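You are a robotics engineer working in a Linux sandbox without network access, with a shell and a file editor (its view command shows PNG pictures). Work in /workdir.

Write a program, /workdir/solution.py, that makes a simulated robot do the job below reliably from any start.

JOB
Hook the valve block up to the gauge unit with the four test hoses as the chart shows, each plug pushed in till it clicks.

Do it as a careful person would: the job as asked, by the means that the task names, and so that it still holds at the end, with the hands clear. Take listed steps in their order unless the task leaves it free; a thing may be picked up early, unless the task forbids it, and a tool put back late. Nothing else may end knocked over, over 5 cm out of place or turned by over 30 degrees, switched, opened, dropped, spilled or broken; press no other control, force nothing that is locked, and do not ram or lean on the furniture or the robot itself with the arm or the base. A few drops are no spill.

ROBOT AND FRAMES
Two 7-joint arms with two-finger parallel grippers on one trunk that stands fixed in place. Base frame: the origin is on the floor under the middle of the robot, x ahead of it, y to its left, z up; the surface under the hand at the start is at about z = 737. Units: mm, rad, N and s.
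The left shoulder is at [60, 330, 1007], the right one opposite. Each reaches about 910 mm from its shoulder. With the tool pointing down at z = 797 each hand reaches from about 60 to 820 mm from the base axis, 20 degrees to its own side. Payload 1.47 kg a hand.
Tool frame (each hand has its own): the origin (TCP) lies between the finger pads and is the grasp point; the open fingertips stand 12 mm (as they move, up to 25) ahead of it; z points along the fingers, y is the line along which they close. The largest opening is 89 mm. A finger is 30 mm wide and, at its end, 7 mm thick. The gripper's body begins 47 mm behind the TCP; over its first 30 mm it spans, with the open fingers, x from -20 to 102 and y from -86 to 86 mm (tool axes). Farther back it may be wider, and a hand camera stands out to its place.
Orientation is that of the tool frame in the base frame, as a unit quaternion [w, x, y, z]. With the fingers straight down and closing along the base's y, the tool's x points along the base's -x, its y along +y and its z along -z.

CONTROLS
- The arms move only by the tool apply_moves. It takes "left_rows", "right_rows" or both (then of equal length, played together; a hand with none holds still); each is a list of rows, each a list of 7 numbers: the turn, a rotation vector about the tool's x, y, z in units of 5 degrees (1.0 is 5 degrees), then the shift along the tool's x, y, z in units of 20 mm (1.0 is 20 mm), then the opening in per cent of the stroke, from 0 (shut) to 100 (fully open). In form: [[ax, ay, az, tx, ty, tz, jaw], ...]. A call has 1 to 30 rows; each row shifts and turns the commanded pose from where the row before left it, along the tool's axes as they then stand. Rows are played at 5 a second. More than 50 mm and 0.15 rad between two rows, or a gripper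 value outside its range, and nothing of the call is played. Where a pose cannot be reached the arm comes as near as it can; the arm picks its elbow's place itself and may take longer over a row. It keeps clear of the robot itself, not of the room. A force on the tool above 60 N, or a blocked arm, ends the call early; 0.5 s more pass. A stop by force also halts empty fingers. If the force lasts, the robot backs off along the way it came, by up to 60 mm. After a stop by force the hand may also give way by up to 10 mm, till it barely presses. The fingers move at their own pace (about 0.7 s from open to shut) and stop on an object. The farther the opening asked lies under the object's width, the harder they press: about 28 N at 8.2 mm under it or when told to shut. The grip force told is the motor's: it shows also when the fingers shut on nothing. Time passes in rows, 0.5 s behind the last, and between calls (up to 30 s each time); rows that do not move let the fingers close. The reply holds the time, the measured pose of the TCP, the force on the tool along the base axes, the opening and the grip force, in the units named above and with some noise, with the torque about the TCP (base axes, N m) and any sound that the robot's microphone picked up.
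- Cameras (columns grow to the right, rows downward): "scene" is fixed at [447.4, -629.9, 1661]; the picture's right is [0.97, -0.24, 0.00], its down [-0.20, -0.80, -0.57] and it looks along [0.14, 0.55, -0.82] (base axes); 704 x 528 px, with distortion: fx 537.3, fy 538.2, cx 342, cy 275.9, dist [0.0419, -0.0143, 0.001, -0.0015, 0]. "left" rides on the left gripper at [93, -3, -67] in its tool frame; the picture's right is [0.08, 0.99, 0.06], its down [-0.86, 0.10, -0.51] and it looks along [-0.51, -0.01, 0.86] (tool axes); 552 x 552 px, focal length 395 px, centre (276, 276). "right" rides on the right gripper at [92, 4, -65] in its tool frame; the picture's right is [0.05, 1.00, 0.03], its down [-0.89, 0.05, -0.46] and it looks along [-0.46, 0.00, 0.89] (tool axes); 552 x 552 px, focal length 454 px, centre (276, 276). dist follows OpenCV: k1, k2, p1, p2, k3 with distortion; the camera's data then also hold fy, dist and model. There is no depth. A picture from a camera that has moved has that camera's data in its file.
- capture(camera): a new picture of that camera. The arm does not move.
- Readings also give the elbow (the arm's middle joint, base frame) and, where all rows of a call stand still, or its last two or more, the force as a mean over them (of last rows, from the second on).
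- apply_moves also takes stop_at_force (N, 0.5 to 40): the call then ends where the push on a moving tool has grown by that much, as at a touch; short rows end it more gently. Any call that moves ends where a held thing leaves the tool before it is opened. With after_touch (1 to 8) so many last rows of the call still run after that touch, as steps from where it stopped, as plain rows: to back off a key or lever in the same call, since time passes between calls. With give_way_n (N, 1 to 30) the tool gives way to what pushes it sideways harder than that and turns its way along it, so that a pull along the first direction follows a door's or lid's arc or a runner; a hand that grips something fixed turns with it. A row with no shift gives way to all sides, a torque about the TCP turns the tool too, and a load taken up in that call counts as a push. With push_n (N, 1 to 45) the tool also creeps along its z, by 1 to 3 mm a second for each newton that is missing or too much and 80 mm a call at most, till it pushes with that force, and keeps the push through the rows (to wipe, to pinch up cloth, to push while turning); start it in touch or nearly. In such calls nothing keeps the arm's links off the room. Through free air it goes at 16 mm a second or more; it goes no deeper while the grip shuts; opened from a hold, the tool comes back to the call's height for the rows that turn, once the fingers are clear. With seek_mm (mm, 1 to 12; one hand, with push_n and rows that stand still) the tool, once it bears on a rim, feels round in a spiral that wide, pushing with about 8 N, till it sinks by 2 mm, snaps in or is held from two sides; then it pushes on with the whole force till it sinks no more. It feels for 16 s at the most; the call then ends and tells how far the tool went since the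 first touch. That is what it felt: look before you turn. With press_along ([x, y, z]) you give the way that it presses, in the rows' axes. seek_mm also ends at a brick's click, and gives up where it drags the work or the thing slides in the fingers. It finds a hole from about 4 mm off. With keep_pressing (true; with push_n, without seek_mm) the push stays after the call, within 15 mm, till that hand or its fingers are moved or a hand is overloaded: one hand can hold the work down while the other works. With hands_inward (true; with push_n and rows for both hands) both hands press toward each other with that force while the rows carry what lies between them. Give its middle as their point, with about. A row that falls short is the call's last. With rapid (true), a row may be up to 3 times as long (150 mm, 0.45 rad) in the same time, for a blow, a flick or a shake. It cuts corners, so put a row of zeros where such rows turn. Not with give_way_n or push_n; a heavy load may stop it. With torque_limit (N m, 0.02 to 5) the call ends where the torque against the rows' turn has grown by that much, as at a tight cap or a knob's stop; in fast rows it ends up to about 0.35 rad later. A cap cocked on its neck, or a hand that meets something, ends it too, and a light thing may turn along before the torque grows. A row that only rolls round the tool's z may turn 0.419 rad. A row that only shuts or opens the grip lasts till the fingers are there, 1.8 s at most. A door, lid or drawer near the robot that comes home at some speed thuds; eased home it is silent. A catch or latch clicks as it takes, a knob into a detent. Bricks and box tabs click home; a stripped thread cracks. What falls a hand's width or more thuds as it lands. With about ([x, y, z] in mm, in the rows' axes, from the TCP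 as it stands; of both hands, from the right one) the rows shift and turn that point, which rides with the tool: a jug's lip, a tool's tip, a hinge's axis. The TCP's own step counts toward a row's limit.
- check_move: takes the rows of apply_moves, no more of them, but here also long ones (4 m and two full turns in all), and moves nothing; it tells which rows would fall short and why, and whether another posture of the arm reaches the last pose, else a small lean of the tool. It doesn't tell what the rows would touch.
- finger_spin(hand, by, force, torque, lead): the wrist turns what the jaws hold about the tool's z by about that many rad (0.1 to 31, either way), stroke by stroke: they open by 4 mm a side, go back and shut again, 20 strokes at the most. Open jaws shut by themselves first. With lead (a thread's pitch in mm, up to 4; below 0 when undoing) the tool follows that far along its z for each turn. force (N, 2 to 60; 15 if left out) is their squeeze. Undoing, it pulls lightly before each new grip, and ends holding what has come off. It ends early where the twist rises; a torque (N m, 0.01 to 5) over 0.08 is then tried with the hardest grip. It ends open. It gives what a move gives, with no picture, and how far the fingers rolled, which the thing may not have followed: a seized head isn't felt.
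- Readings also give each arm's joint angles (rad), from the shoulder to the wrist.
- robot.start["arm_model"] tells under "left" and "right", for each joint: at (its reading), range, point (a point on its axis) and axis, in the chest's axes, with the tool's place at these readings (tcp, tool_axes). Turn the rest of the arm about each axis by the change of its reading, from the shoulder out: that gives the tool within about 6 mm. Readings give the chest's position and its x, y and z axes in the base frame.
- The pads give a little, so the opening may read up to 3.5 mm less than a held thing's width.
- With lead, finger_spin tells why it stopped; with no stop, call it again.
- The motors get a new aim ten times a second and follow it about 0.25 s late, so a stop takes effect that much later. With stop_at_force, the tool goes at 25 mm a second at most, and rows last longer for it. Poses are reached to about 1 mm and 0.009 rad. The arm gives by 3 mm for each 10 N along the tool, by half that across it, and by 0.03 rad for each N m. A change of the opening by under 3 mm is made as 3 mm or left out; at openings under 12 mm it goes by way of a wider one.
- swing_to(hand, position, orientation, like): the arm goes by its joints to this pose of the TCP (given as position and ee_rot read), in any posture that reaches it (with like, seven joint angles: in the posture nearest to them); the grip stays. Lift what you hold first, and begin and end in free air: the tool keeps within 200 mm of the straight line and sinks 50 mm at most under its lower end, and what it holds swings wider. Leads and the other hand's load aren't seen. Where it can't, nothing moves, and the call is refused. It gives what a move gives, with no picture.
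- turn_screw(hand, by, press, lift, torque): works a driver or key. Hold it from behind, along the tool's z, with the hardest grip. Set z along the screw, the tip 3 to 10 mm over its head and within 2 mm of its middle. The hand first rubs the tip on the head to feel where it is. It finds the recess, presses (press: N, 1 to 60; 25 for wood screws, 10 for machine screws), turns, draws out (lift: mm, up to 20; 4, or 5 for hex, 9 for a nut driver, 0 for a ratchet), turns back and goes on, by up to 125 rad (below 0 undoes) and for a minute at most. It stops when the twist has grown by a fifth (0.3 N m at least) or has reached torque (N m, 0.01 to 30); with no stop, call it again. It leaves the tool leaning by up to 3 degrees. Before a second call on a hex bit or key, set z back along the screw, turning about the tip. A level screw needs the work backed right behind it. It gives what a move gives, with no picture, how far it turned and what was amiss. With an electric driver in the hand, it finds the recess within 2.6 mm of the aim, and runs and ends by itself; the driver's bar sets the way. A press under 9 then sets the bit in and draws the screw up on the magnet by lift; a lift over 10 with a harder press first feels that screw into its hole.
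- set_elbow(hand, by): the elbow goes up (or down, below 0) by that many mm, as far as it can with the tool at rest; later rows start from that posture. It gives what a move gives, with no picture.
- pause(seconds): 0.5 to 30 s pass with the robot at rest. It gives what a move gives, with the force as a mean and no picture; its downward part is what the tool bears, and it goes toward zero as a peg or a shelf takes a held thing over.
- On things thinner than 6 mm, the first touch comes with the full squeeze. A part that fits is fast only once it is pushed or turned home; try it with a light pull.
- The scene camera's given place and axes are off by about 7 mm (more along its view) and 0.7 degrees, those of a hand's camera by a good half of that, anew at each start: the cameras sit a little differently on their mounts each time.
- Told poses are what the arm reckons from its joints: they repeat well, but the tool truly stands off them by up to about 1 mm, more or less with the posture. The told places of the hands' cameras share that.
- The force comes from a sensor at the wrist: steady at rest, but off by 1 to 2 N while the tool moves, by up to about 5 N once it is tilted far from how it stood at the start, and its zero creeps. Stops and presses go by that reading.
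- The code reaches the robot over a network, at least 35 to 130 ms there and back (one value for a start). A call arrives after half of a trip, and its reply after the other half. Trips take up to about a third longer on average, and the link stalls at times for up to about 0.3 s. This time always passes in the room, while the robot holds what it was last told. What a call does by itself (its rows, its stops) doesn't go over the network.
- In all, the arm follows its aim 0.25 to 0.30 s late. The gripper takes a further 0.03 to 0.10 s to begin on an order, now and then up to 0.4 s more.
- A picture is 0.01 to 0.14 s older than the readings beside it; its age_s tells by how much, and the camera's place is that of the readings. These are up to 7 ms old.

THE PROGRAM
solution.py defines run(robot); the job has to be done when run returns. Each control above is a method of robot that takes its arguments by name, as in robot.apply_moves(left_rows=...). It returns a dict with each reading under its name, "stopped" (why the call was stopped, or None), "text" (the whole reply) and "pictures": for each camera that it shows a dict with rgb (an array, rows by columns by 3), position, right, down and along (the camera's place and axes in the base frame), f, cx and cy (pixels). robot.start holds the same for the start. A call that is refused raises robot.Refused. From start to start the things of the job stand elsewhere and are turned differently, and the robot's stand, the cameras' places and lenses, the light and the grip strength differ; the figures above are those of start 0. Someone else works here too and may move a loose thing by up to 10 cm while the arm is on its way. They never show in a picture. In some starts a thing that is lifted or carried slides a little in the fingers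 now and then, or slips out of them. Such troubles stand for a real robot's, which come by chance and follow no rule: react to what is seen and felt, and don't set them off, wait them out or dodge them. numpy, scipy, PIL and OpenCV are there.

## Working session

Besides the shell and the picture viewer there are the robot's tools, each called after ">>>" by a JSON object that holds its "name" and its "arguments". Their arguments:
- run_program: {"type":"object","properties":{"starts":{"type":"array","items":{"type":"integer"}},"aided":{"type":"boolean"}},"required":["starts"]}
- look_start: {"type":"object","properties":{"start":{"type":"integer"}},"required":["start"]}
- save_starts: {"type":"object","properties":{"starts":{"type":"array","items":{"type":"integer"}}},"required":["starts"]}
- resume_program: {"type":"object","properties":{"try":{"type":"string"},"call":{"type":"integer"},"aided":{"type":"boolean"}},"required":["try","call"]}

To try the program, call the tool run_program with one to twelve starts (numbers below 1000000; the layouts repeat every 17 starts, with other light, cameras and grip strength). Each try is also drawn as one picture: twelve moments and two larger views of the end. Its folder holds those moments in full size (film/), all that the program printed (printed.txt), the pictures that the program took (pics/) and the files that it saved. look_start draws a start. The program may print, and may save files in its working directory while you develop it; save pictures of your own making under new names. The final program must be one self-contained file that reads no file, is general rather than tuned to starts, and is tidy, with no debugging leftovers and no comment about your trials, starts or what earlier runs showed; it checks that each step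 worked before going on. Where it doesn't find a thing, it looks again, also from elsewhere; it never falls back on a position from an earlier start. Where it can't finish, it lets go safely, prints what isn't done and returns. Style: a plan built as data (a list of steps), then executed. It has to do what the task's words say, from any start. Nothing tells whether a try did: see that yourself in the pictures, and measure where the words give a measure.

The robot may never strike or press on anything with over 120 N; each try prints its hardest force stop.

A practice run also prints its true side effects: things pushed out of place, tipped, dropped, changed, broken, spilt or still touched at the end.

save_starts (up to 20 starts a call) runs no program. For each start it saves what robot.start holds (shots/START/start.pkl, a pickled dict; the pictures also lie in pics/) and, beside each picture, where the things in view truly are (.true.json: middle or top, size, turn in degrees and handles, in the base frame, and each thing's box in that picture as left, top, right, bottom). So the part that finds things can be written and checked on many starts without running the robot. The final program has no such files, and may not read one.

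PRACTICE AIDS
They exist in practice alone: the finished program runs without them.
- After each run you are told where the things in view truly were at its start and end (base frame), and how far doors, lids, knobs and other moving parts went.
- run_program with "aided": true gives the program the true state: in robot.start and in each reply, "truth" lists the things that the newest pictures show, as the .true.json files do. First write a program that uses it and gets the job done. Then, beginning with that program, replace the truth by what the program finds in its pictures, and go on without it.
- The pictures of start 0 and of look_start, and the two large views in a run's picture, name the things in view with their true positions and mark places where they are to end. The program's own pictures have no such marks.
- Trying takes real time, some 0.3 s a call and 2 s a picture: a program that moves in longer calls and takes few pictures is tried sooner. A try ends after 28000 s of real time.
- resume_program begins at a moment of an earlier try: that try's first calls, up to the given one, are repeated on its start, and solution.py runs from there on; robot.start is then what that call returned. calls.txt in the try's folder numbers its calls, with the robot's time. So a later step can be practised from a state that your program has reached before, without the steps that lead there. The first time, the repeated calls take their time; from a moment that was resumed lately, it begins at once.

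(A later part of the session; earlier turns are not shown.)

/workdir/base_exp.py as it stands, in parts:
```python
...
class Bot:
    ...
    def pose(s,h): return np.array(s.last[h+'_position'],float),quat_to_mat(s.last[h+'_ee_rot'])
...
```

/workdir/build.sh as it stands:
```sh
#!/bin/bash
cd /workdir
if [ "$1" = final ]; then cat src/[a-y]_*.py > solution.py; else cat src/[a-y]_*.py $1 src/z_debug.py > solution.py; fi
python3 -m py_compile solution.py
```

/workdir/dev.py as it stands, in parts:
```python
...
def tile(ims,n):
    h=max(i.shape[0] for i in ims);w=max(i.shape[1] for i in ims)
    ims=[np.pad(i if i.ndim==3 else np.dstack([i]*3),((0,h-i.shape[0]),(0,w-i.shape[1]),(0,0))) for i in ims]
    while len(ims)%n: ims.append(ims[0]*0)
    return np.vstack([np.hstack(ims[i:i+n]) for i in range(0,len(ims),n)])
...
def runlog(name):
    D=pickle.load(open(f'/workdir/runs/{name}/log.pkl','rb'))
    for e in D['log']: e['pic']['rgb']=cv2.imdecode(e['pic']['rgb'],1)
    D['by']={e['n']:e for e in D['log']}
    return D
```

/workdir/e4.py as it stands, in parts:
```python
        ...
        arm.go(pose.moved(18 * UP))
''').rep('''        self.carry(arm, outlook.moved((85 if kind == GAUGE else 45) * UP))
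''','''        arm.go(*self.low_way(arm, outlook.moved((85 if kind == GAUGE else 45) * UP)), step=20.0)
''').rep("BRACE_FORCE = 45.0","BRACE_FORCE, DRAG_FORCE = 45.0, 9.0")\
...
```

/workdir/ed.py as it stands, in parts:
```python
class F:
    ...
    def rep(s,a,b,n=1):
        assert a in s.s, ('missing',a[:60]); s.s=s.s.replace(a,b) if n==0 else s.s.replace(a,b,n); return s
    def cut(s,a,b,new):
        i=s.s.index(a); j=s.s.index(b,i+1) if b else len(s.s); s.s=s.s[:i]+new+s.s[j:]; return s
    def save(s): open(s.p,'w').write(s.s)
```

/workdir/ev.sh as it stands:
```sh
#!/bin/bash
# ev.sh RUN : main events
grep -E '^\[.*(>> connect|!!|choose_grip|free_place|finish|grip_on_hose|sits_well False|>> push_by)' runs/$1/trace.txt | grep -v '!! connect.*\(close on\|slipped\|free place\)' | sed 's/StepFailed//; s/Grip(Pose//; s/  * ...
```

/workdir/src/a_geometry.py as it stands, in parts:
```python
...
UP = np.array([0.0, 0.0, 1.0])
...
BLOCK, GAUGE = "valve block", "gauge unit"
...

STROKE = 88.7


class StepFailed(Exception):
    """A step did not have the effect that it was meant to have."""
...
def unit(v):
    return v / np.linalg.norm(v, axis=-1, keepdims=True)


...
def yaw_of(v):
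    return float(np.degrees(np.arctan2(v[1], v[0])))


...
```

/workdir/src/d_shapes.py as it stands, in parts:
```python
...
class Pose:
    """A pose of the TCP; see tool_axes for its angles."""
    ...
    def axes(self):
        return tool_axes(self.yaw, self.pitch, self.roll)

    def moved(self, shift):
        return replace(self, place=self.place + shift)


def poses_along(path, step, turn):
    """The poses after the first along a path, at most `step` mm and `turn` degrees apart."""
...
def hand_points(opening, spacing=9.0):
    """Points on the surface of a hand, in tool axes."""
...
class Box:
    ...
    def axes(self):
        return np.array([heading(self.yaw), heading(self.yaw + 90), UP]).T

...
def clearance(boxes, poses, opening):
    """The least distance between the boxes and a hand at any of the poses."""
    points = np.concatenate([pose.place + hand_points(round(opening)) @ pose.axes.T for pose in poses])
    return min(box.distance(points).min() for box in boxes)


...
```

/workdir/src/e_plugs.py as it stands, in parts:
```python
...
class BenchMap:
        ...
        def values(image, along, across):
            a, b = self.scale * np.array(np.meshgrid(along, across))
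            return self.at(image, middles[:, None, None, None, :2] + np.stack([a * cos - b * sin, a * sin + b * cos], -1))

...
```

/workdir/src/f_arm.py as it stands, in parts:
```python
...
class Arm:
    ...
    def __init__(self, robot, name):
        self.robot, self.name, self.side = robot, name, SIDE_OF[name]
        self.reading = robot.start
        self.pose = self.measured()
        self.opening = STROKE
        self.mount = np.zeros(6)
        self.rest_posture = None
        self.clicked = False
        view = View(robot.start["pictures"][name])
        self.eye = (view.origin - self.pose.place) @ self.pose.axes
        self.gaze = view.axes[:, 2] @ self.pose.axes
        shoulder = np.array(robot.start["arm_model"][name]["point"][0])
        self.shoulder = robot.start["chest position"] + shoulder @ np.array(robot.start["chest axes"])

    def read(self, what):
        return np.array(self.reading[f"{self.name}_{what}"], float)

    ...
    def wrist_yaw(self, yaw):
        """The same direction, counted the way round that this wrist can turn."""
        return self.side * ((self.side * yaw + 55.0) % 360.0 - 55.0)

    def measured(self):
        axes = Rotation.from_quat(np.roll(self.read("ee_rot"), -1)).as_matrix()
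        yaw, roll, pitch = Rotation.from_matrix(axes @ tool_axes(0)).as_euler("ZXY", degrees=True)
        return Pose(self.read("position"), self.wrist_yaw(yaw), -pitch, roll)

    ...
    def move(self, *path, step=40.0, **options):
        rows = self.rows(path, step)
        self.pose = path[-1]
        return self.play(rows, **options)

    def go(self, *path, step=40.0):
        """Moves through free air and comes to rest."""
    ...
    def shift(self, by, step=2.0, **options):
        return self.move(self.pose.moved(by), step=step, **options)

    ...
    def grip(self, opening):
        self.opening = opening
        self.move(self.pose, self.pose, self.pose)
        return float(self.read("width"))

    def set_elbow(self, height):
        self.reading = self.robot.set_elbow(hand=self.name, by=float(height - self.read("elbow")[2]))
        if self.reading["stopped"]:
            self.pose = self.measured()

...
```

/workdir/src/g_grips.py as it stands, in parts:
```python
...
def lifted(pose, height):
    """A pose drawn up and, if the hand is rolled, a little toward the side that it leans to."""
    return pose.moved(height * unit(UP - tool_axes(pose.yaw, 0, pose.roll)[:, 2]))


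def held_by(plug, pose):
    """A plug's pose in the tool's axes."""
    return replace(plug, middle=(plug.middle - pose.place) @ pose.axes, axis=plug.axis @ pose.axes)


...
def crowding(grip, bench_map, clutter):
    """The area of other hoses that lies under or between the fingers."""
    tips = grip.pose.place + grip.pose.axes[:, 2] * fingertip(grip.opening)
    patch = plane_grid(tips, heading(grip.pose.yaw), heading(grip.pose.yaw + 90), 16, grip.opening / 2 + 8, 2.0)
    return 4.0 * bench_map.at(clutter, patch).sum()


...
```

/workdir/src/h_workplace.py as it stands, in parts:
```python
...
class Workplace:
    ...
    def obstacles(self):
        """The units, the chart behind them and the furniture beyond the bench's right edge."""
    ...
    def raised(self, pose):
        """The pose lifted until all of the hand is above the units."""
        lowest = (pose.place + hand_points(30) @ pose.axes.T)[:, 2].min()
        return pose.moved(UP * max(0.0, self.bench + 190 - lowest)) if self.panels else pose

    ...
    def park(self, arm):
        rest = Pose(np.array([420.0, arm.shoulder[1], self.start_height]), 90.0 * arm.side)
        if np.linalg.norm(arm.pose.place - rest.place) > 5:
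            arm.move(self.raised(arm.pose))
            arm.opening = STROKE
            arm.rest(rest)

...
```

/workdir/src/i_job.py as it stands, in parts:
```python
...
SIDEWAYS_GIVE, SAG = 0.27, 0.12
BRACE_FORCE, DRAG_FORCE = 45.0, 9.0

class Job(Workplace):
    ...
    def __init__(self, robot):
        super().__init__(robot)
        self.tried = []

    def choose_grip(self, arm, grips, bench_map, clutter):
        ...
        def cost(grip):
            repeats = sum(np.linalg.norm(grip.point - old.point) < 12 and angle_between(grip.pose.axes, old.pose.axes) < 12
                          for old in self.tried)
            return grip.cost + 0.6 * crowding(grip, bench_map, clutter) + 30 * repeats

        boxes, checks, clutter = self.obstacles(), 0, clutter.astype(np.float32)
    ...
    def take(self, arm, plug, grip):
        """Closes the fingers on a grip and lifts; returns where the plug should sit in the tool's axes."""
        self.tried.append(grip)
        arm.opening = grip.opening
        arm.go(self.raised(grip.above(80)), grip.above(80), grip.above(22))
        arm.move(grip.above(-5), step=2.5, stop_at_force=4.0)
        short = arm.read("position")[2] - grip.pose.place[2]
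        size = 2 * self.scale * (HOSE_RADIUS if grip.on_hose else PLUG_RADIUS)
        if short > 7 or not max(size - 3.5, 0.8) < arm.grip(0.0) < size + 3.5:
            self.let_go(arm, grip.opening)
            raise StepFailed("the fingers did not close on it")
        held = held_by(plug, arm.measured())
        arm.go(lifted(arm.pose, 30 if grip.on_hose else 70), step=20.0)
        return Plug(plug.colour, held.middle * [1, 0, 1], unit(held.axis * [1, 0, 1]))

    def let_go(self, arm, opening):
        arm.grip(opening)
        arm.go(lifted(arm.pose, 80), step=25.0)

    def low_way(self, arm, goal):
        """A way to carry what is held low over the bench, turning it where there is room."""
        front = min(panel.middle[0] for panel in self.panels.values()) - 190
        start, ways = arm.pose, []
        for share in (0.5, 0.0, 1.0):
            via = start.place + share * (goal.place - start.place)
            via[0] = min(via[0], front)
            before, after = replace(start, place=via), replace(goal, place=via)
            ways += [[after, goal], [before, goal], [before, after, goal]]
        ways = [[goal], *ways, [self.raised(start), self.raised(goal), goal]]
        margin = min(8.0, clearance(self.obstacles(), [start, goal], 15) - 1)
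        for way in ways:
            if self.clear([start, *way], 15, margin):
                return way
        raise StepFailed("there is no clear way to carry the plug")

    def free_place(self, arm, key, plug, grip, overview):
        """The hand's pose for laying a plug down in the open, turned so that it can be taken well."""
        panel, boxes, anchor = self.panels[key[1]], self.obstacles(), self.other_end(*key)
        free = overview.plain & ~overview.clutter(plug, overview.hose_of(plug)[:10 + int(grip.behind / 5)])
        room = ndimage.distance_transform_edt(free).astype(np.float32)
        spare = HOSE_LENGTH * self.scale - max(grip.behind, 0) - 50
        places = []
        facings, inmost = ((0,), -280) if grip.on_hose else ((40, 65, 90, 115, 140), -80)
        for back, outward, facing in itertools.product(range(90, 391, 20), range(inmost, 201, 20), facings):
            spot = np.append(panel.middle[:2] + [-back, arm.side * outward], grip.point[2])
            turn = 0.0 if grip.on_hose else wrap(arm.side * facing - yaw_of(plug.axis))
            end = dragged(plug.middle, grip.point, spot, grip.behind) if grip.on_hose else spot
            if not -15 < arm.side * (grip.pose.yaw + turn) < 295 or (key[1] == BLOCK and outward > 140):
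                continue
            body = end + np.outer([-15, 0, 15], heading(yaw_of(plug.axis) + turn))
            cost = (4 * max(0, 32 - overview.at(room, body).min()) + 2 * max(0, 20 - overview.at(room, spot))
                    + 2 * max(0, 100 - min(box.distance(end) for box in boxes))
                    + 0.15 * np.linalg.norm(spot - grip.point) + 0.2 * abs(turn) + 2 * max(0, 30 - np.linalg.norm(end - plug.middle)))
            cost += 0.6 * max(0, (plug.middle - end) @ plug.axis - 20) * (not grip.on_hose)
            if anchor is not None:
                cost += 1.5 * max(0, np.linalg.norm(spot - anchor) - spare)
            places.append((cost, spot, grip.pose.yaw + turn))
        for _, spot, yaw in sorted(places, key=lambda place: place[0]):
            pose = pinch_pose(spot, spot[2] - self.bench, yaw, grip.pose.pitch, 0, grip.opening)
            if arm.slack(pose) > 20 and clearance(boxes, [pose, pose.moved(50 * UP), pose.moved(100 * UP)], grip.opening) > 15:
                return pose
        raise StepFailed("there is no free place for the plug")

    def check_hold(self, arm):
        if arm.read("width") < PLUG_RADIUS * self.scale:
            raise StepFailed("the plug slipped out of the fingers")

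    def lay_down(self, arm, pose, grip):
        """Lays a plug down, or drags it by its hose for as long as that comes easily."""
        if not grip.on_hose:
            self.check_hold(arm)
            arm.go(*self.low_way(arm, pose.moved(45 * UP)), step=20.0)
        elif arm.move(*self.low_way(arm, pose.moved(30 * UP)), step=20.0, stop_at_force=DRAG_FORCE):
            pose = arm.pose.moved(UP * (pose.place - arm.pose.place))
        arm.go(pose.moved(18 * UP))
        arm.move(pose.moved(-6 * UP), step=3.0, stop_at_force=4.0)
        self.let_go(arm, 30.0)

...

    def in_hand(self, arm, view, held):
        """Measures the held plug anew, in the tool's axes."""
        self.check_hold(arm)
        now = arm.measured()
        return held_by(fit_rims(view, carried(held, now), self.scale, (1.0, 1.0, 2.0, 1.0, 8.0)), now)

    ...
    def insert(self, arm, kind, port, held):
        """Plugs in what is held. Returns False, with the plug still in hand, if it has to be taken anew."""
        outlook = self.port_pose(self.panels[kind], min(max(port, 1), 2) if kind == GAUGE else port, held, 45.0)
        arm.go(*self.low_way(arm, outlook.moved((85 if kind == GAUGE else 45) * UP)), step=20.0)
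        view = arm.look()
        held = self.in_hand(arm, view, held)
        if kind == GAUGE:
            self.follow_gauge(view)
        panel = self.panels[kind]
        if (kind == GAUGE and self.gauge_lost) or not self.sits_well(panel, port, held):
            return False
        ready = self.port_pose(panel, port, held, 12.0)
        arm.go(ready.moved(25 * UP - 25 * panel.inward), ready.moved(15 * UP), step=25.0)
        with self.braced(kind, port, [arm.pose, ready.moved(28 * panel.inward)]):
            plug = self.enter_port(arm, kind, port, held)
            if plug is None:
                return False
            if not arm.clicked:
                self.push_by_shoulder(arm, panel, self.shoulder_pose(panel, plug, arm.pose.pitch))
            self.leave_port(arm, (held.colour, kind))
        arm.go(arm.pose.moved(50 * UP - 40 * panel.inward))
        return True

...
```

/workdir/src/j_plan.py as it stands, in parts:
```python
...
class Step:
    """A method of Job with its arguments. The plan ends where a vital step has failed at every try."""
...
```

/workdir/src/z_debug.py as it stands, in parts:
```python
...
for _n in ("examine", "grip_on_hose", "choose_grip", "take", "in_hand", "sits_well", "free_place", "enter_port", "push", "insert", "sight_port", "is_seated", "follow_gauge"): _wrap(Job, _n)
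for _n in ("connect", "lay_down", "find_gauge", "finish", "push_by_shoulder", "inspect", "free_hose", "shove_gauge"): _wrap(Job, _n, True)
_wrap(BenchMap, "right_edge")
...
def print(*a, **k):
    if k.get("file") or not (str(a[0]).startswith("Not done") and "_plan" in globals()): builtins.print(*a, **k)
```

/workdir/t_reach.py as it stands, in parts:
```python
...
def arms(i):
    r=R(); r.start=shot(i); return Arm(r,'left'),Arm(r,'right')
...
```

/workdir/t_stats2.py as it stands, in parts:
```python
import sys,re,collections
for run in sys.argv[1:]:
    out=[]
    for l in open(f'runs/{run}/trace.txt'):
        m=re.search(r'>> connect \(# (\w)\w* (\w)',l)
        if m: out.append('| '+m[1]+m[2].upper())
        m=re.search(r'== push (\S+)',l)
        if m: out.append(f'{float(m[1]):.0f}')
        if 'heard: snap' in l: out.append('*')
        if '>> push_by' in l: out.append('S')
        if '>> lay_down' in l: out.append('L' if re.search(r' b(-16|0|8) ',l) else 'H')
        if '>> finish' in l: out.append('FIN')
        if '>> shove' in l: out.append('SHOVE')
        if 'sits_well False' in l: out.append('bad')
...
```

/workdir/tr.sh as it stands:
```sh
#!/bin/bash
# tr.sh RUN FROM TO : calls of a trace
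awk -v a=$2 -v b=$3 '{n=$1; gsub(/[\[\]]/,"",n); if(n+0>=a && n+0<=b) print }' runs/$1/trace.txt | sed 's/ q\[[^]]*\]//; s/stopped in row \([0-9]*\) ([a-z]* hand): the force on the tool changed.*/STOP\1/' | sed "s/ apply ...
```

```bash
cd /workdir && ./ev.sh 020_start14 | head -12; ./tr.sh 020_start14 41 62 | cut -c1-120
```

```text
[40] >> connect (# blue valve block 3)
[45] == choose_grip ([559.2 158.8 759.7] [94.4 9. 0. ]) w22 b0 DIRECT c8)
[72] >> connect (# white valve block 2)
[78] == choose_grip ([645.9 140. 757.6] [101.3 0. 0. ]) w23 b0 RELAY c45)
[82] !! take ('the left hand fell short of its aim (None)')
[82] !! connect ('the left hand fell short of its aim (None)')
[86] >> connect (# white valve block 2)
[87] !! connect ('the left hand fell short of its aim (None)')
[89] >> connect (# white valve block 2)
[94] == choose_grip ([647.2 137.2 761.7] [281.9 28. 0. ]) w23 b8 RELAY c62)
[99] !! take ('the left hand fell short of its aim (None)')
[99] !! connect ('the left hand fell short of its aim (None)')
  41 t60 l n2 [578.1 109.7 1095.7] F[0.1 0.8 -0.2] w88.9 e1283
  42 pic left
  43 t62 l n5 [573.4 162.7 951.1] F[0.1 0.2 0.0] w88.9 e1284
  44 pic left
[44] == examine (Plug(blue [558.7 166.  740.2] ax[ -8. 100.  -0.] s0.97) #44)
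  45 check every row is in reach
[45] == choose_grip Grip(Pose([559.2 158.8 759.7] [94.4  9.   0. ]) w22 b0 DIRECT c8)
  46 t66 l n11 [558.9 159.3 781.6] F[0.3 -0.1 -0.1] w21.6 e1239
  47 t69 l n11 [559.1 159.1 759.5] F[0.0 0.2 0.5] w21.6 e1230 STOP11
  48 t70 l n3 [559.0 159.1 759.5] F[-0.3 0.4 0.3] w15.1 e1230
  49 t72 l n5 [558.7 158.9 829.6] F[0.4 0.3 -0.2] w15.1 e1255
[49] == take Plug(blue [-3.8 -0.  20.1] ax[-99.   0.  15.] s0.00)
  50 t76 l n14 [624.1 18.3 840.7] F[0.4 0.4 0.0] w15.1 e1213
  51 pic left
[51] == in_hand Plug(blue [-4.9 -0.7 18.8] ax[-99.  -1.  13.] s0.81)
[51] == sits_well True
  52 t78 l n4 [656.0 18.5 810.1] F[0.3 0.2 0.0] w15.1 e1177
  53 pic left
[53] == in_hand Plug(blue [-5.5 -0.6 20.3] ax[-99.  -1.  12.] s0.80)
[53] == sighted Panel([713.5  93.4 778.2] y-1.6 s1.081)
[53] == sits_well True
  54 t79 l n3 [665.5 17.8 797.4] F[0.3 0.5 -0.1] w15.1 e1162
  55 t80 l n1 [668.1 17.8 797.2] F[0.3 0.5 -0.6] w14.8 e1160
  56 t81 l n1 [670.6 17.0 797.7] F[-2.0 0.6 1.7] w14.8 e1158
  57 t82 l n1 [670.7 17.1 797.9] F[-6.4 1.2 3.1] w14.8 e1157
  58 t83 l n1 [674.0 16.6 798.3] F[-5.2 0.4 1.7] w14.8 e1153
  59 t84 l n1 [676.0 16.7 798.2] F[-5.9 0.5 1.2] w14.8 e1151
  60 t84 l n1 [676.9 16.5 798.4] F[-11.1 1.6 2.1] w14.8 e1149
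  61 t85 l n1 [678.0 16.4 798.5] F[-15.9 3.2 3.4] w14.8 e1146
  62 t86 l n1 [678.7 16.3 799.0] F[-19.4 3.7 3.5] w14.8 e1144
```

```bash
cd /workdir && cat ed.py
cat > e7.py <<'E'
from ed import F
f = F('i')
f.rep('BRACE_FORCE, DRAG_FORCE = 45.0, 9.0', 'BRACE_FORCE, TAUT_FORCE = 45.0, 7.0')
f.rep('self.tried = []', 'self.tried, self.missed = [], []')
f.rep('''            return grip.cost + 0.6 * crowding(grip, bench_map, clutter) + 30 * repeats
''', '''            misses = sum(np.linalg.norm(grip.point - old.point) < 20 for old in self.missed)
            overhang = grip.point[0] < BENCH_FRONT
            return grip.cost + 0.6 * crowding(grip, bench_map, clutter) + 30 * repeats + 30 * misses ** 2 + 150 * overhang
''')
f.rep('''            self.let_go(arm, grip.opening)
            raise StepFailed("the fingers did not close on it")
        held = held_by(plug, arm.measured())
        arm.go(lifted(arm.pose, 30 if grip.on_hose else 70), step=20.0)
''', '''            self.missed.append(grip)
            self.let_go(arm, grip.opening)
            raise StepFailed("the fingers did not close on it")
        held, arm.held_width = held_by(plug, arm.measured()), arm.read("width")
        arm.move(lifted(arm.pose, 20), step=10.0)
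        arm.check_hold()
''')
f.cut('    def low_way(', '        for share in (0.5', '''    def low_way(self, start, goal):
        """A way to carry what is held low over the bench, turning it where there is room."""
        front, ways = min(panel.middle[0] for panel in self.panels.values()) - 190, []
''')
f.rep('''                return way
        raise StepFailed("there is no clear way to carry the plug")
''', '''                return way
        raise StepFailed("there is no clear way to carry the plug")

    def carry(self, arm, goal, height=95.0):
        """Lifts what is held and takes it to a pose; frees its hose where that holds it back."""
        for freed in (False, True):
            start = lifted(arm.pose, max(0.0, self.bench + height - arm.pose.place[2]))
            stopped = arm.move(start, *self.low_way(start, goal), step=20.0, stop_at_force=TAUT_FORCE)
            arm.check_hold()
            if not stopped:
                return arm.go(goal)
            if not freed:
                self.free_hose(arm)
        raise StepFailed("the hose holds the plug back")

    def free_hose(self, arm):
        """Draws a caught hose toward the robot. If it sticks, the other hand tilts the gauge unit off it."""
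        inmost = arm.side * max(arm.side * self.panels[GAUGE].middle[1], -40.0)
        corners = [replace(arm.pose, place=np.array([BENCH_FRONT + 45, inmost + arm.side * outward, self.bench + 70]))
                   for outward in (0, 250)]
        way, boxes = poses_along([arm.pose, *corners], 15.0, 8.0), self.obstacles()
        way = list(itertools.takewhile(lambda pose: clearance(boxes, [pose], 15) > 1, way))
        if way and arm.move(*way, stop_at_force=TAUT_FORCE):
            arm.check_hold()
            reached = np.argmin([np.linalg.norm(pose.place - arm.pose.place) for pose in way])
            with self.gauge_tilted(next(other for other in self.arms.values() if other is not arm)):
                arm.move(*way[reached:reached + 12], stop_at_force=TAUT_FORCE)
        arm.check_hold()

    @contextlib.contextmanager
    def gauge_tilted(self, arm):
        """Leans the gauge unit back by a few degrees, which raises its front edge, and eases it down again."""
        panel = self.panels[GAUGE]
        spot, arc = panel.middle + 88 * self.scale * UP, unit(panel.inward + 0.6 * UP)
        touch = Pose(spot, arm.wrist_yaw(yaw_of(arm.shoulder - spot)), -55.0)
        hand = hand_points(0) @ touch.axes.T
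        touch = touch.moved(-hand[np.argmax(hand @ panel.inward)])
        ready = touch.moved(-25 * arc)
        arm.opening = 0.0
        arm.go(self.raised(ready.moved(-40 * panel.inward)), ready)
        self.gauge_lost = True
        try:
            arm.move(touch.moved(22 * arc), step=3.0)
            yield
        finally:
            arm.move(ready, step=2.0)
            arm.shift(-40 * panel.inward, step=20.0)
            self.park(arm)
''')
f.rep('''            if not -15 < arm.side * (grip.pose.yaw + turn) < 295 or (key[1] == BLOCK and outward > 140):
                continue
''', '''            twisted = turn and not -15 < arm.side * (grip.pose.yaw + turn) < 295
            if twisted or arm.side * spot[1] < -110 or (key[1] == BLOCK and outward > 140):
                continue
''')
f.rep('''            cost += 0.6 * max(0, (plug.middle - end) @ plug.axis - 20) * (not grip.on_hose)
''', '''            cost += 0.6 * max(0, (plug.middle - end) @ plug.axis - 20) * (not grip.on_hose)
            cost += 2 * max(0, BENCH_FRONT + 60 - end[0]) + max(0, -60 - arm.side * end[1])
''')
f.cut('    def check_hold(', '    def in_hand(', '''    def lay_down(self, arm, pose, grip):
        """Lays a plug down, or drags it there by its hose."""
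        self.carry(arm, pose.moved((30 if grip.on_hose else 45) * UP), 55.0 if grip.on_hose else 95.0)
        arm.go(pose.moved(18 * UP))
        arm.move(pose.moved(-6 * UP), step=3.0, stop_at_force=4.0)
        self.let_go(arm, 30.0)

''')
f.rep('self.check_hold(arm)', 'arm.check_hold()')
f.rep('''        arm.go(*self.low_way(arm, outlook.moved((85 if kind == GAUGE else 45) * UP)), step=20.0)
''', '''        self.carry(arm, outlook.moved((85 if kind == GAUGE else 45) * UP))
''')
f.save()
g = F('f')
g.rep('        self.clicked = False\n        view', '        self.held_width, self.clicked = 0.0, False\n        view')
g.rep('''    def set_elbow(''', '''    def check_hold(self):
        if self.read("width") < 0.5 * self.held_width:
            raise StepFailed("it slipped out of the fingers")

    def set_elbow(''')
g.save()
F('a').rep('STROKE = 88.7\n', 'STROKE = 88.7\n# Nearer to the robot than this, a thing may hang over the bench\'s front edge.\nBENCH_FRONT = 255.0\n').save()
F('z').rep('"shove_gauge"', '"gauge_tilted"').save()
E
python3 e7.py && grep -n "check_hold\|shove" src/*.py | head -20
sed -i "s/if '>> shove' in l: out.append('SHOVE')/if '>> free_hose' in l: out.append('FREE')\n        if '>> gauge_tilted' in l: out.append('TILT')/" t_stats2.py
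cat > x_white.py <<'E'

_CAP = 420
_plan = 0
def plan_connections(job):
    return [Step("connect", ("white", kind, job.wiring["white", kind]), tries=3) for kind in (BLOCK, GAUGE)]
ROUNDS = 1
E
./build.sh x_white.py
```

```text
class F:
    def __init__(s,n):
        import glob; s.p=glob.glob(f'/workdir/src/{n}_*.py')[0]; s.s=open(s.p).read()
    def rep(s,a,b,n=1):
        assert a in s.s, ('missing',a[:60]); s.s=s.s.replace(a,b) if n==0 else s.s.replace(a,b,n); return s
    def cut(s,a,b,new):
        i=s.s.index(a); j=s.s.index(b,i+1) if b else len(s.s); s.s=s.s[:i]+new+s.s[j:]; return s
    def save(s): open(s.p,'w').write(s.s)
src/f_arm.py:87:    def check_hold(self):
src/i_job.py:99:        arm.check_hold()
src/i_job.py:126:            arm.check_hold()
src/i_job.py:141:            arm.check_hold()
src/i_job.py:145:        arm.check_hold()
src/i_job.py:206:        arm.check_hold()
```

>>> {"name": "run_program", "arguments": {"starts": [14,31,0,16], "aided": true}}

```text
start 14: the program ran to its end; ended at 391 s after 199 calls; force stops 0; side effects: none; picture: runs/025_start14/film.png
truly, at the start (base frame, mm): red gauge hose middle [584.0, -3.0, 736.0]; red hose plug middle [661.0, 251.0, 740.0], turned 60.0 degrees; red hose plug middle [595.0, -228.0, 740.0], turned -50.0 degrees; green gauge hose middle [500.0, -51.0, 735.0]; green hose plug middle [521.0, 195.0, 740.0], turned 113.0 degrees; green hose plug middle [484.0, -307.0, 740.0], turned 66.0 degrees; white gauge hose middle [688.0, -122.0, 735.0]; white hose plug middle [644.0, 153.0, 740.0], turned 100.0 degrees; white hose plug middle [724.0, -397.0, 743.0], turned 148.0 degrees; blue gauge hose middle [556.0, -90.0, 735.0]; blue hose plug middle [558.0, 179.0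, 740.0], turned 92.0 degrees; blue hose plug middle [509.0, -359.0, 740.0], turned 80.0 degrees; bag sealer time dial middle [616.0, -589.0, 925.0], turned to 60.0 degrees (shut 0.0, open 120.0)
truly, at the end (base frame, mm): red gauge hose middle [584.0, -5.0, 736.0]; red hose plug middle [661.0, 251.0, 740.0], turned 60.0 degrees; red hose plug middle [570.0, -258.0, 740.0], turned -54.0 degrees; green gauge hose middle [499.0, -50.0, 735.0]; green hose plug middle [521.0, 195.0, 740.0], turned 113.0 degrees; green hose plug middle [484.0, -307.0, 740.0], turned 68.0 degrees; white gauge hose middle [557.0, 7.0, 755.0]; white hose plug middle [703.0, 68.0, 778.0], turned 88.0 degrees; white hose plug middle [696.0, -64.0, 778.0], turned 82.0 degrees; blue gauge hose middle [556.0, -90.0, 735.0]; blue hose plug middle [558.0, 179.0, 740.0], turned 95.0 degrees; blue hose plug middle [509.0, -359.0, 740.0], turned 82.0 degrees; bag sealer time dial middle [616.0, -589.0, 925.0], turned to 60.0 degrees (shut 0.0, open 120.0); gauge unit middle [743.0, -186.0, 809.0], turned -96.0 degrees
truly, parts that move: bag sealer time dial turns from 0 (shut) to 120 (open) degrees: 60 at the start, 60 to 60 on the way, 60 at the end
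connect('white', 'valve block', 2): the hose holds the plug back
real 672s cpu 17s

start 31: the program ran to its end; ended at 286 s after 253 calls; force stops 0; side effects: none; picture: runs/025_start31/film.png
truly, at the start (base frame, mm): red gauge hose middle [585.0, -4.0, 736.0]; red hose plug middle [661.0, 253.0, 740.0], turned 57.0 degrees; red hose plug middle [595.0, -243.0, 740.0], turned -77.0 degrees; green gauge hose middle [500.0, -51.0, 735.0]; green hose plug middle [520.0, 196.0, 740.0], turned 113.0 degrees; green hose plug middle [484.0, -308.0, 740.0], turned 67.0 degrees; white gauge hose middle [688.0, -122.0, 735.0]; white hose plug middle [644.0, 153.0, 740.0], turned 100.0 degrees; white hose plug middle [724.0, -397.0, 743.0], turned 148.0 degrees; blue gauge hose middle [557.0, -90.0, 735.0]; blue hose plug middle [558.0, 179.0, 740.0], turned 96.0 degrees; blue hose plug middle [509.0, -360.0, 740.0], turned 82.0 degrees
truly, at the end (base frame, mm): red gauge hose middle [585.0, -4.0, 736.0]; red hose plug middle [661.0, 253.0, 740.0], turned 58.0 degrees; red hose plug middle [595.0, -243.0, 740.0], turned -82.0 degrees; green gauge hose middle [500.0, -51.0, 735.0]; green hose plug middle [520.0, 196.0, 740.0], turned 113.0 degrees; green hose plug middle [484.0, -308.0, 740.0], turned 68.0 degrees; white gauge hose middle [629.0, -125.0, 744.0]; white hose plug middle [702.0, 68.0, 778.0], turned 164.0 degrees; white hose plug middle [716.0, -370.0, 742.0], turned 153.0 degrees; blue gauge hose middle [557.0, -90.0, 735.0]; blue hose plug middle [558.0, 179.0, 740.0], turned 98.0 degrees; blue hose plug middle [509.0, -360.0, 740.0], turned 83.0 degrees; gauge unit middle [751.0, -186.0, 809.0], turned -98.0 degrees
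connect('white', 'valve block', 2): the hose holds the plug back
connect('white', 'gauge unit', 0): the right hand fell short of its aim (None)
connect('white', 'gauge unit', 0): the fingers did not close on it
connect('white', 'gauge unit', 0): the fingers did not close on it
real 424s cpu 24s

start 0: the program ran to its end; ended at 233 s after 127 calls; force stops 0; side effects: none; picture: runs/025_start0/film.png
truly, at the start (base frame, mm): red gauge hose middle [629.0, -187.0, 740.0]; red hose plug middle [569.0, 45.0, 744.0], turned 141.0 degrees; red hose plug middle [659.0, -443.0, 744.0], turned 119.0 degrees; green gauge hose middle [453.0, -129.0, 741.0]; green hose plug middle [503.0, 132.0, 744.0], turned 75.0 degrees; green hose plug middle [438.0, -384.0, 744.0], turned 48.0 degrees; white gauge hose middle [681.0, -119.0, 740.0]; white hose plug middle [622.0, 146.0, 744.0], turned 120.0 degrees; white hose plug middle [697.0, -389.0, 744.0], turned 69.0 degrees; blue gauge hose middle [436.0, -49.0, 740.0]; blue hose plug middle [384.0, 204.0, 744.0], turned 70.0 degrees; blue hose plug middle [525.0, -286.0, 744.0], turned 138.0 degrees
truly, at the end (base frame, mm): red gauge hose middle [630.0, -188.0, 740.0]; red hose plug middle [569.0, 46.0, 744.0], turned 141.0 degrees; red hose plug middle [659.0, -443.0, 744.0], turned 119.0 degrees; green gauge hose middle [453.0, -129.0, 741.0]; green hose plug middle [503.0, 132.0, 744.0], turned 75.0 degrees; green hose plug middle [438.0, -384.0, 744.0], turned 48.0 degrees; white gauge hose middle [672.0, -137.0, 746.0]; white hose plug middle [692.0, 27.0, 782.0], turned -171.0 degrees; white hose plug middle [712.0, -384.0, 744.0], turned 63.0 degrees; blue gauge hose middle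 [436.0, -49.0, 740.0]; blue hose plug middle [384.0, 204.0, 744.0], turned 70.0 degrees; blue hose plug middle [525.0, -286.0, 744.0], turned 138.0 degrees
connect('white', 'gauge unit', 0): the fingers did not close on it
connect('white', 'gauge unit', 0): the fingers did not close on it
connect('white', 'gauge unit', 0): it slipped out of the fingers
real 263s cpu 19s

start 16: the program ran to its end; ended at 298 s after 176 calls; force stops 0; side effects: none; picture: runs/025_start16/film.png
truly, at the start (base frame, mm): red gauge hose middle [637.0, -90.0, 744.0]; red hose plug middle [578.0, 122.0, 748.0], turned 150.0 degrees; red hose plug middle [629.0, -352.0, 748.0], turned 74.0 degrees; green gauge hose middle [541.0, -14.0, 743.0]; green hose plug middle [548.0, 262.0, 748.0], turned 89.0 degrees; green hose plug middle [539.0, -291.0, 748.0], turned 90.0 degrees; white gauge hose middle [433.0, 17.0, 744.0]; white hose plug middle [172.0, 57.0, 741.0], turned -119.0 degrees; white hose plug middle [678.0, -97.0, 748.0], turned -31.0 degrees; blue gauge hose middle [616.0, -161.0, 745.0]; blue hose plug middle [601.0, 74.0, 748.0], turned 135.0 degrees; blue hose plug middle [717.0, -415.0, 748.0], turned 34.0 degrees
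truly, at the end (base frame, mm): red gauge hose middle [637.0, -90.0, 744.0]; red hose plug middle [578.0, 122.0, 748.0], turned 158.0 degrees; red hose plug middle [629.0, -352.0, 748.0], turned 73.0 degrees; green gauge hose middle [543.0, -15.0, 743.0]; green hose plug middle [548.0, 262.0, 748.0], turned 93.0 degrees; green hose plug middle [539.0, -291.0, 748.0], turned 89.0 degrees; white gauge hose middle [590.0, -23.0, 766.0]; white hose plug middle [698.0, 74.0, 784.0], turned -83.0 degrees; white hose plug middle [709.0, -65.0, 784.0], turned 96.0 degrees; blue gauge hose middle [614.0, -162.0, 745.0]; blue hose plug middle [594.0, 80.0, 748.0], turned 53.0 degrees; blue hose plug middle [716.0, -415.0, 748.0], turned 112.0 degrees; bag sealer time dial middle [705.0, -590.0, 933.0], turned to 120.0 degrees (shut 0.0, open 120.0)
truly, parts that move: bag sealer time dial turns from 0 (shut) to 120 (open) degrees: 120 at the start, 120 to 120 on the way, 120 at the end
real 528s cpu 16s
```

```bash
cd /workdir
python3 t_stats2.py 025_start{14,31,0,16}; ./ev.sh 025_start14 | head; ./tr.sh 025_start14 46 100 | cut -c1-105
```

```text
start14 | wV L FREE TILT !he hose holds the plug back | wV L H FREE TILT *13 | wG *18
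start31 | wV L FREE TILT !he hose holds the plug back | wV *13 | wG !short | wG !miss | wG !miss
_start0 | wV L *14 | wG !miss | wG !miss | wG !slip
start16 | wV H L *14 | wG L *13
[40] >> connect (# white valve block 2)
[45] == choose_grip ([646.1 139.9 757.4] [101.5 0. 0. ]) w23 b0 RELAY c45)
[49] == free_place Pose([603.3 233.7 757.4] [90. 0. 0.])
[59] !! lay_down ('the hose holds the plug back')
[59] !! connect ('the hose holds the plug back')
[63] >> connect (# white valve block 2)
[72] == choose_grip ([474. 130.5 763.8] [99.2 28. -7. ]) w23 b-16 RELAY c70)
[76] == free_place Pose([443.3 88.1 761.8] [90. 28. 0.])
[88] == choose_grip ([454.4 13.4 757.8] [112. 0. 0.]) w18 b64 RELAY c96)
[92] == free_place Pose([363.3 -26.3 757.8] [112. 0. 0.])
  46 t68 l n11 [644.6 141.0 778.2] F[0.3 0.4 0.1] w22.9 e1190
  47 t70 l n11 [645.4 141.2 757.6] F[-0.4 0.5 0.6] w22.9 e1181 STOP11
  48 t72 l n3 [645.4 141.2 757.7] F[0.0 0.4 0.4] w17.7 e1181
  49 t73 l n3 [644.7 140.6 777.7] F[0.2 0.1 -0.4] w17.7 e1190
[49] == take Plug(white [ 1.4 -0.  17.7] ax[-100.   -0.    1.] s0.00)
[49] == free_place Pose([603.3 233.7 757.4] [90.  0.  0.])
[49] >> lay_down (# left Pose([603.3 233.7 757.4] [90.  0.  0.]) Grip(Pose([646.1 139.9 757.4] [101.5   0
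  50 t76 l n9 [644.7 134.9 820.6] F[0.6 -3.1 -0.8] w17.7 e1206 STOP4
[50] >> free_hose (# left)
  51 t86 l n30 [458.6 37.5 811.9] F[3.5 -2.7 -1.1] w17.7 e1271 STOP15
[51] >> gauge_tilted (# right)
[51] == gauge_tilted <contextlib._GeneratorContextManager object at 0x7f557934d400>
  52 t91 r n21 [642.5 -174.2 861.6] F[0.2 -0.3 -0.5] w0.0 e1222
  53 t95 r n16 [676.3 -177.4 882.5] F[-14.3 -2.2 -1.9] w0.0 e1228
  54 t102 l n12 [311.4 -29.6 803.9] F[0.3 0.4 -0.3] w17.7 e1286
  55 t108 r n24 [643.8 -174.3 862.4] F[-0.1 -0.2 -0.5] w0.0 e1221
  56 t109 r n3 [603.8 -170.8 862.2] F[0.0 -0.1 -0.6] w0.0 e1233
  57 t110 r n3 [604.0 -170.4 947.6] F[0.0 -0.4 -0.8] w0.0 e1285
  58 t114 r n17 [420.7 -330.1 1086.6] F[0.2 0.2 -0.3] w88.9 e1255
  59 t126 l n22 [480.1 119.0 814.3] F[2.2 -4.5 -1.0] w17.7 e1279 STOP14
[59] !! lay_down StepFailed('the hose holds the plug back')
[59] !! connect StepFailed('the hose holds the plug back')
  60 t129 l n12 [478.4 121.2 758.1] F[1.2 -2.4 0.4] w17.7 e1261 STOP12
  61 t130 l n3 [477.9 122.4 758.1] F[0.0 0.0 0.4] w28.1 e1260
  62 t133 l n5 [478.8 119.8 946.7] F[0.1 0.2 0.5] w28.1 e1298
  63 t135 l n7 [420.9 328.4 1087.2] F[0.0 0.1 -0.4] w88.4 e1291
[63] >> connect (# white valve block 2)
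[63] >> find_gauge (#)
  64 t139 r n16 [424.7 -176.2 962.2] F[0.1 -0.3 -0.7] w88.9 e1239
  65 pic right
  66 t141 r n1 [424.8 -176.2 962.4] F[0.2 -0.4 -0.6] w88.9 e1239
  67 t144 r n15 [420.8 -330.1 1086.7] F[0.2 -0.2 -0.7] w88.9 e1256
  68 t147 l n8 [579.1 107.5 1094.7] F[-0.1 0.1 0.1] w88.9 e1281
  69 pic left
  70 t149 l n6 [494.1 112.0 950.2] F[-0.1 0.4 0.6] w88.4 e1301
  71 pic left
[71] == examine (Plug(white [479.  117.4 740.3] ax[-16.  99.  -0.] s0.94) #71)
  72 check every row is in reach
[72] == choose_grip Grip(Pose([474.  130.5 763.8] [99.2 28.  -7. ]) w23 b-16 RELAY c70)
  73 t154 l n15 [472.1 130.0 785.0] F[-0.3 0.6 0.5] w23.7 e1247
  74 t156 l n11 [473.8 129.8 763.0] F[-0.1 0.9 0.7] w23.7 e1238 STOP11
  75 t158 l n3 [473.8 129.8 763.0] F[0.0 0.6 0.0] w17.7 e1238
  76 t159 l n3 [472.8 130.2 783.2] F[0.1 0.0 -0.5] w17.7 e1246
[76] == take Plug(white [22.4 -0.  13.9] ax[-88.  -0.  48.] s0.00)
[76] == free_place Pose([443.3  88.1 761.8] [90. 28.  0.])
[76] >> lay_down (# left Pose([443.3  88.1 761.8] [90. 28.  0.]) Grip(Pose([474.  130.5 763.8] [99.2 28. 
  77 t164 l n6 [442.5 89.3 806.5] F[-0.3 0.3 -0.2] w17.7 e1255
  78 t165 l n2 [442.7 89.5 806.6] F[-0.3 0.1 -0.2] w17.7 e1255
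  79 t166 l n2 [443.5 89.1 779.5] F[0.1 0.6 0.2] w17.7 e1245
  80 t168 l n8 [443.6 88.8 763.6] F[-0.4 1.0 0.8] w17.7 e1238 STOP8
  81 t170 l n3 [443.6 88.9 763.6] F[-0.4 0.9 0.3] w30.4 e1238
  82 t172 l n5 [443.0 88.9 843.4] F[0.2 0.4 0.4] w30.4 e1265
  83 t173 l n4 [442.6 88.7 952.3] F[0.1 0.3 0.1] w30.4 e1283
  84 t176 l n8 [577.1 109.4 1097.2] F[-0.3 0.7 0.5] w88.9 e1283
  85 pic left
  86 t178 l n6 [458.1 69.9 952.0] F[0.0 0.4 0.1] w88.9 e1303
  87 pic left
[87] == examine (Plug(white [442.5  75.  740.3] ax[  2. 100.   0.] s0.96) #87)
  88 check every row is in reach
[88] == choose_grip Grip(Pose([454.4  13.4 757.8] [112.   0.   0.]) w18 b64 RELAY c96)
  89 t183 l n12 [453.6 12.9 781.3] F[0.2 0.4 0.0] w17.7 e1256
  90 t186 l n11 [454.1 13.6 757.5] F[-0.4 0.5 0.4] w17.7 e1247 STOP11
  91 t187 l n3 [454.1 13.6 757.5] F[-0.3 0.5 0.3] w3.6 e1247
  92 t189 l n3 [453.7 13.6 777.3] F[0.1 0.2 -0.2] w3.6 e1255
[92] == take Plug(white [-61.2  -0.   17.5] ax[-100.   -0.    0.] s0.00)
[92] == free_place Pose([363.3 -26.3 757.8] [112.   0.   0.])
[92] >> lay_down (# left Pose([363.3 -26.3 757.8] [112.   0.   0.]) Grip(Pose([454.4  13.4 757.8] [112.  
  93 t193 l n6 [393.3 -18.2 789.6] F[1.7 -1.9 -0.5] w3.6 e1269 STOP5
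[93] >> free_hose (# left)
  94 t194 l n24 [387.9 -23.5 794.0] F[2.1 -1.4 -0.4] w3.6 e1271 STOP2
[94] >> gauge_tilted (# right)
[94] == gauge_tilted <contextlib._GeneratorContextManager object at 0x7f5579fa7ed0>
  95 t199 r n21 [648.4 -173.4 863.9] F[0.3 0.0 -0.8] w0.0 e1224
  96 t203 r n16 [682.8 -176.9 884.5] F[-12.2 -1.7 -2.7] w0.0 e1225
  97 t210 l n12 [299.2 34.2 802.6] F[-0.1 0.1 -0.3] w3.6 e1299
  98 t216 r n24 [649.9 -174.6 864.3] F[0.3 -0.1 -1.2] w0.0 e1218
  99 t217 r n2 [610.0 -171.2 864.9] F[0.4 0.0 -0.9] w0.0 e1230
  100 t218 r n3 [609.9 -170.6 949.6] F[0.7 -0.5 -0.9] w0.0 e1283
```

```bash
cd /workdir && ./tr.sh 025_start31 50 59 | cut -c1-95; ./ev.sh 025_start31 | tail -12;  ./ev.sh 025_start0 | tail -9; python3 -c "
from dev import *
D=runlog('025_start14'); ims=[D['by'][87]['pic']['rgb']]
D=runlog('025_start31'); print([e['n'] for e in D['log']][-14:]); ims+=[D['log'][-1]['pic']['rgb']]
D=runlog('025_start0'); print([e['n'] for e in D['log']][-6:]); ims+=[D['log'][-5]['pic']['rgb'],D['log'][-1]['pic']['rgb']]
save('a',tile(ims,2))"
```

```text
  50 t70 l n9 [647.6 133.6 824.1] F[0.7 -2.4 -0.9] w17.6 e1175 STOP4
[50] >> free_hose (# left)
  51 t79 l n30 [459.0 37.0 813.2] F[3.4 -3.0 -1.5] w17.6 e1248 STOP15
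[51] >> gauge_tilted (# right)
[51] == gauge_tilted <contextlib._GeneratorContextManager object at 0x7ff20f9d5400>
  52 t84 r n21 [644.0 -178.4 862.7] F[0.2 0.2 -0.1] w0.0 e1227
  53 t88 r n16 [677.6 -179.5 881.6] F[-11.3 1.8 -3.8] w0.0 e1225
  54 t95 l n12 [319.4 -29.6 806.3] F[3.6 -2.8 -0.7] w17.6 e1271 STOP12
  55 t101 r n24 [638.5 -174.1 858.7] F[0.3 0.4 0.3] w0.0 e1226
  56 t102 r n2 [599.1 -171.1 859.5] F[0.1 -0.2 -0.2] w0.0 e1239
  57 t103 r n3 [599.8 -169.6 946.5] F[0.4 -0.4 0.0] w0.0 e1281
  58 t107 r n17 [418.4 -326.4 1078.9] F[0.2 0.1 -0.1] w88.8 e1290
  59 t116 l n21 [452.0 96.4 815.3] F[2.4 -3.4 -0.8] w17.6 e1267 STOP12
[59] !! lay_down StepFailed('the hose holds the plug back')
[59] !! connect StepFailed('the hose holds the plug back')
[73] == choose_grip ([454.4 88.6 760.1] [106.4 9. 0. ]) w28 b0 DIRECT c0)
[94] >> connect (# white gauge unit 0)
[114] !! examine ('the right hand fell short of its aim (None)')
[114] !! connect ('the right hand fell short of its aim (None)')
[116] >> connect (# white gauge unit 0)
[183] == choose_grip ([ 204.9 -401.7 762.4] [-130. 32. 0.]) w24 b94 RELAY c139)
[183] == grip_on_hose (Plug(white [ 155.6 -474.5 740.8] ax[-67. -74. 0.] s0.00) ([ 204.9 -401.7 762.4] [-130. 32. 0.]) w24 b94 REL
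[188] !! take ('the fingers did not close on it')
[191] >> connect (# white gauge unit 0)
[240] == choose_grip ([ 206. -380.8 762.4] [-127. 32. 0.]) w24 b109 RELAY c143)
[240] == grip_on_hose (Plug(white [ 156.8 -473.9 740.8] ax[-67. -74. 0.] s0.00) ([ 206. -380.8 762.4] [-127. 32. 0.]) w24 b109 REL
[245] !! take ('the fingers did not close on it')
[81] >> connect (# white gauge unit 0)
[88] == choose_grip ([ 696.1 -381.8 764.9] [26.3 28. 0. ]) w42 b0 RELAY c95)
[92] !! take ('the fingers did not close on it')
[95] >> connect (# white gauge unit 0)
[100] == choose_grip ([ 689.9 -397.2 763.5] [22.6 14. 0. ]) w42 b-16 RELAY c101)
[105] !! take ('the fingers did not close on it')
[108] >> connect (# white gauge unit 0)
[115] == choose_grip ([ 702.5 -394. 764.8] [21.7 28. 0. ]) w42 b-16 RELAY c105)
[119] !! take ('it slipped out of the fingers')
[124, 126, 128, 130, 193, 195, 197, 199, 201, 203, 205, 207, 209, 251]
[87, 97, 99, 110, 112, 125]
```

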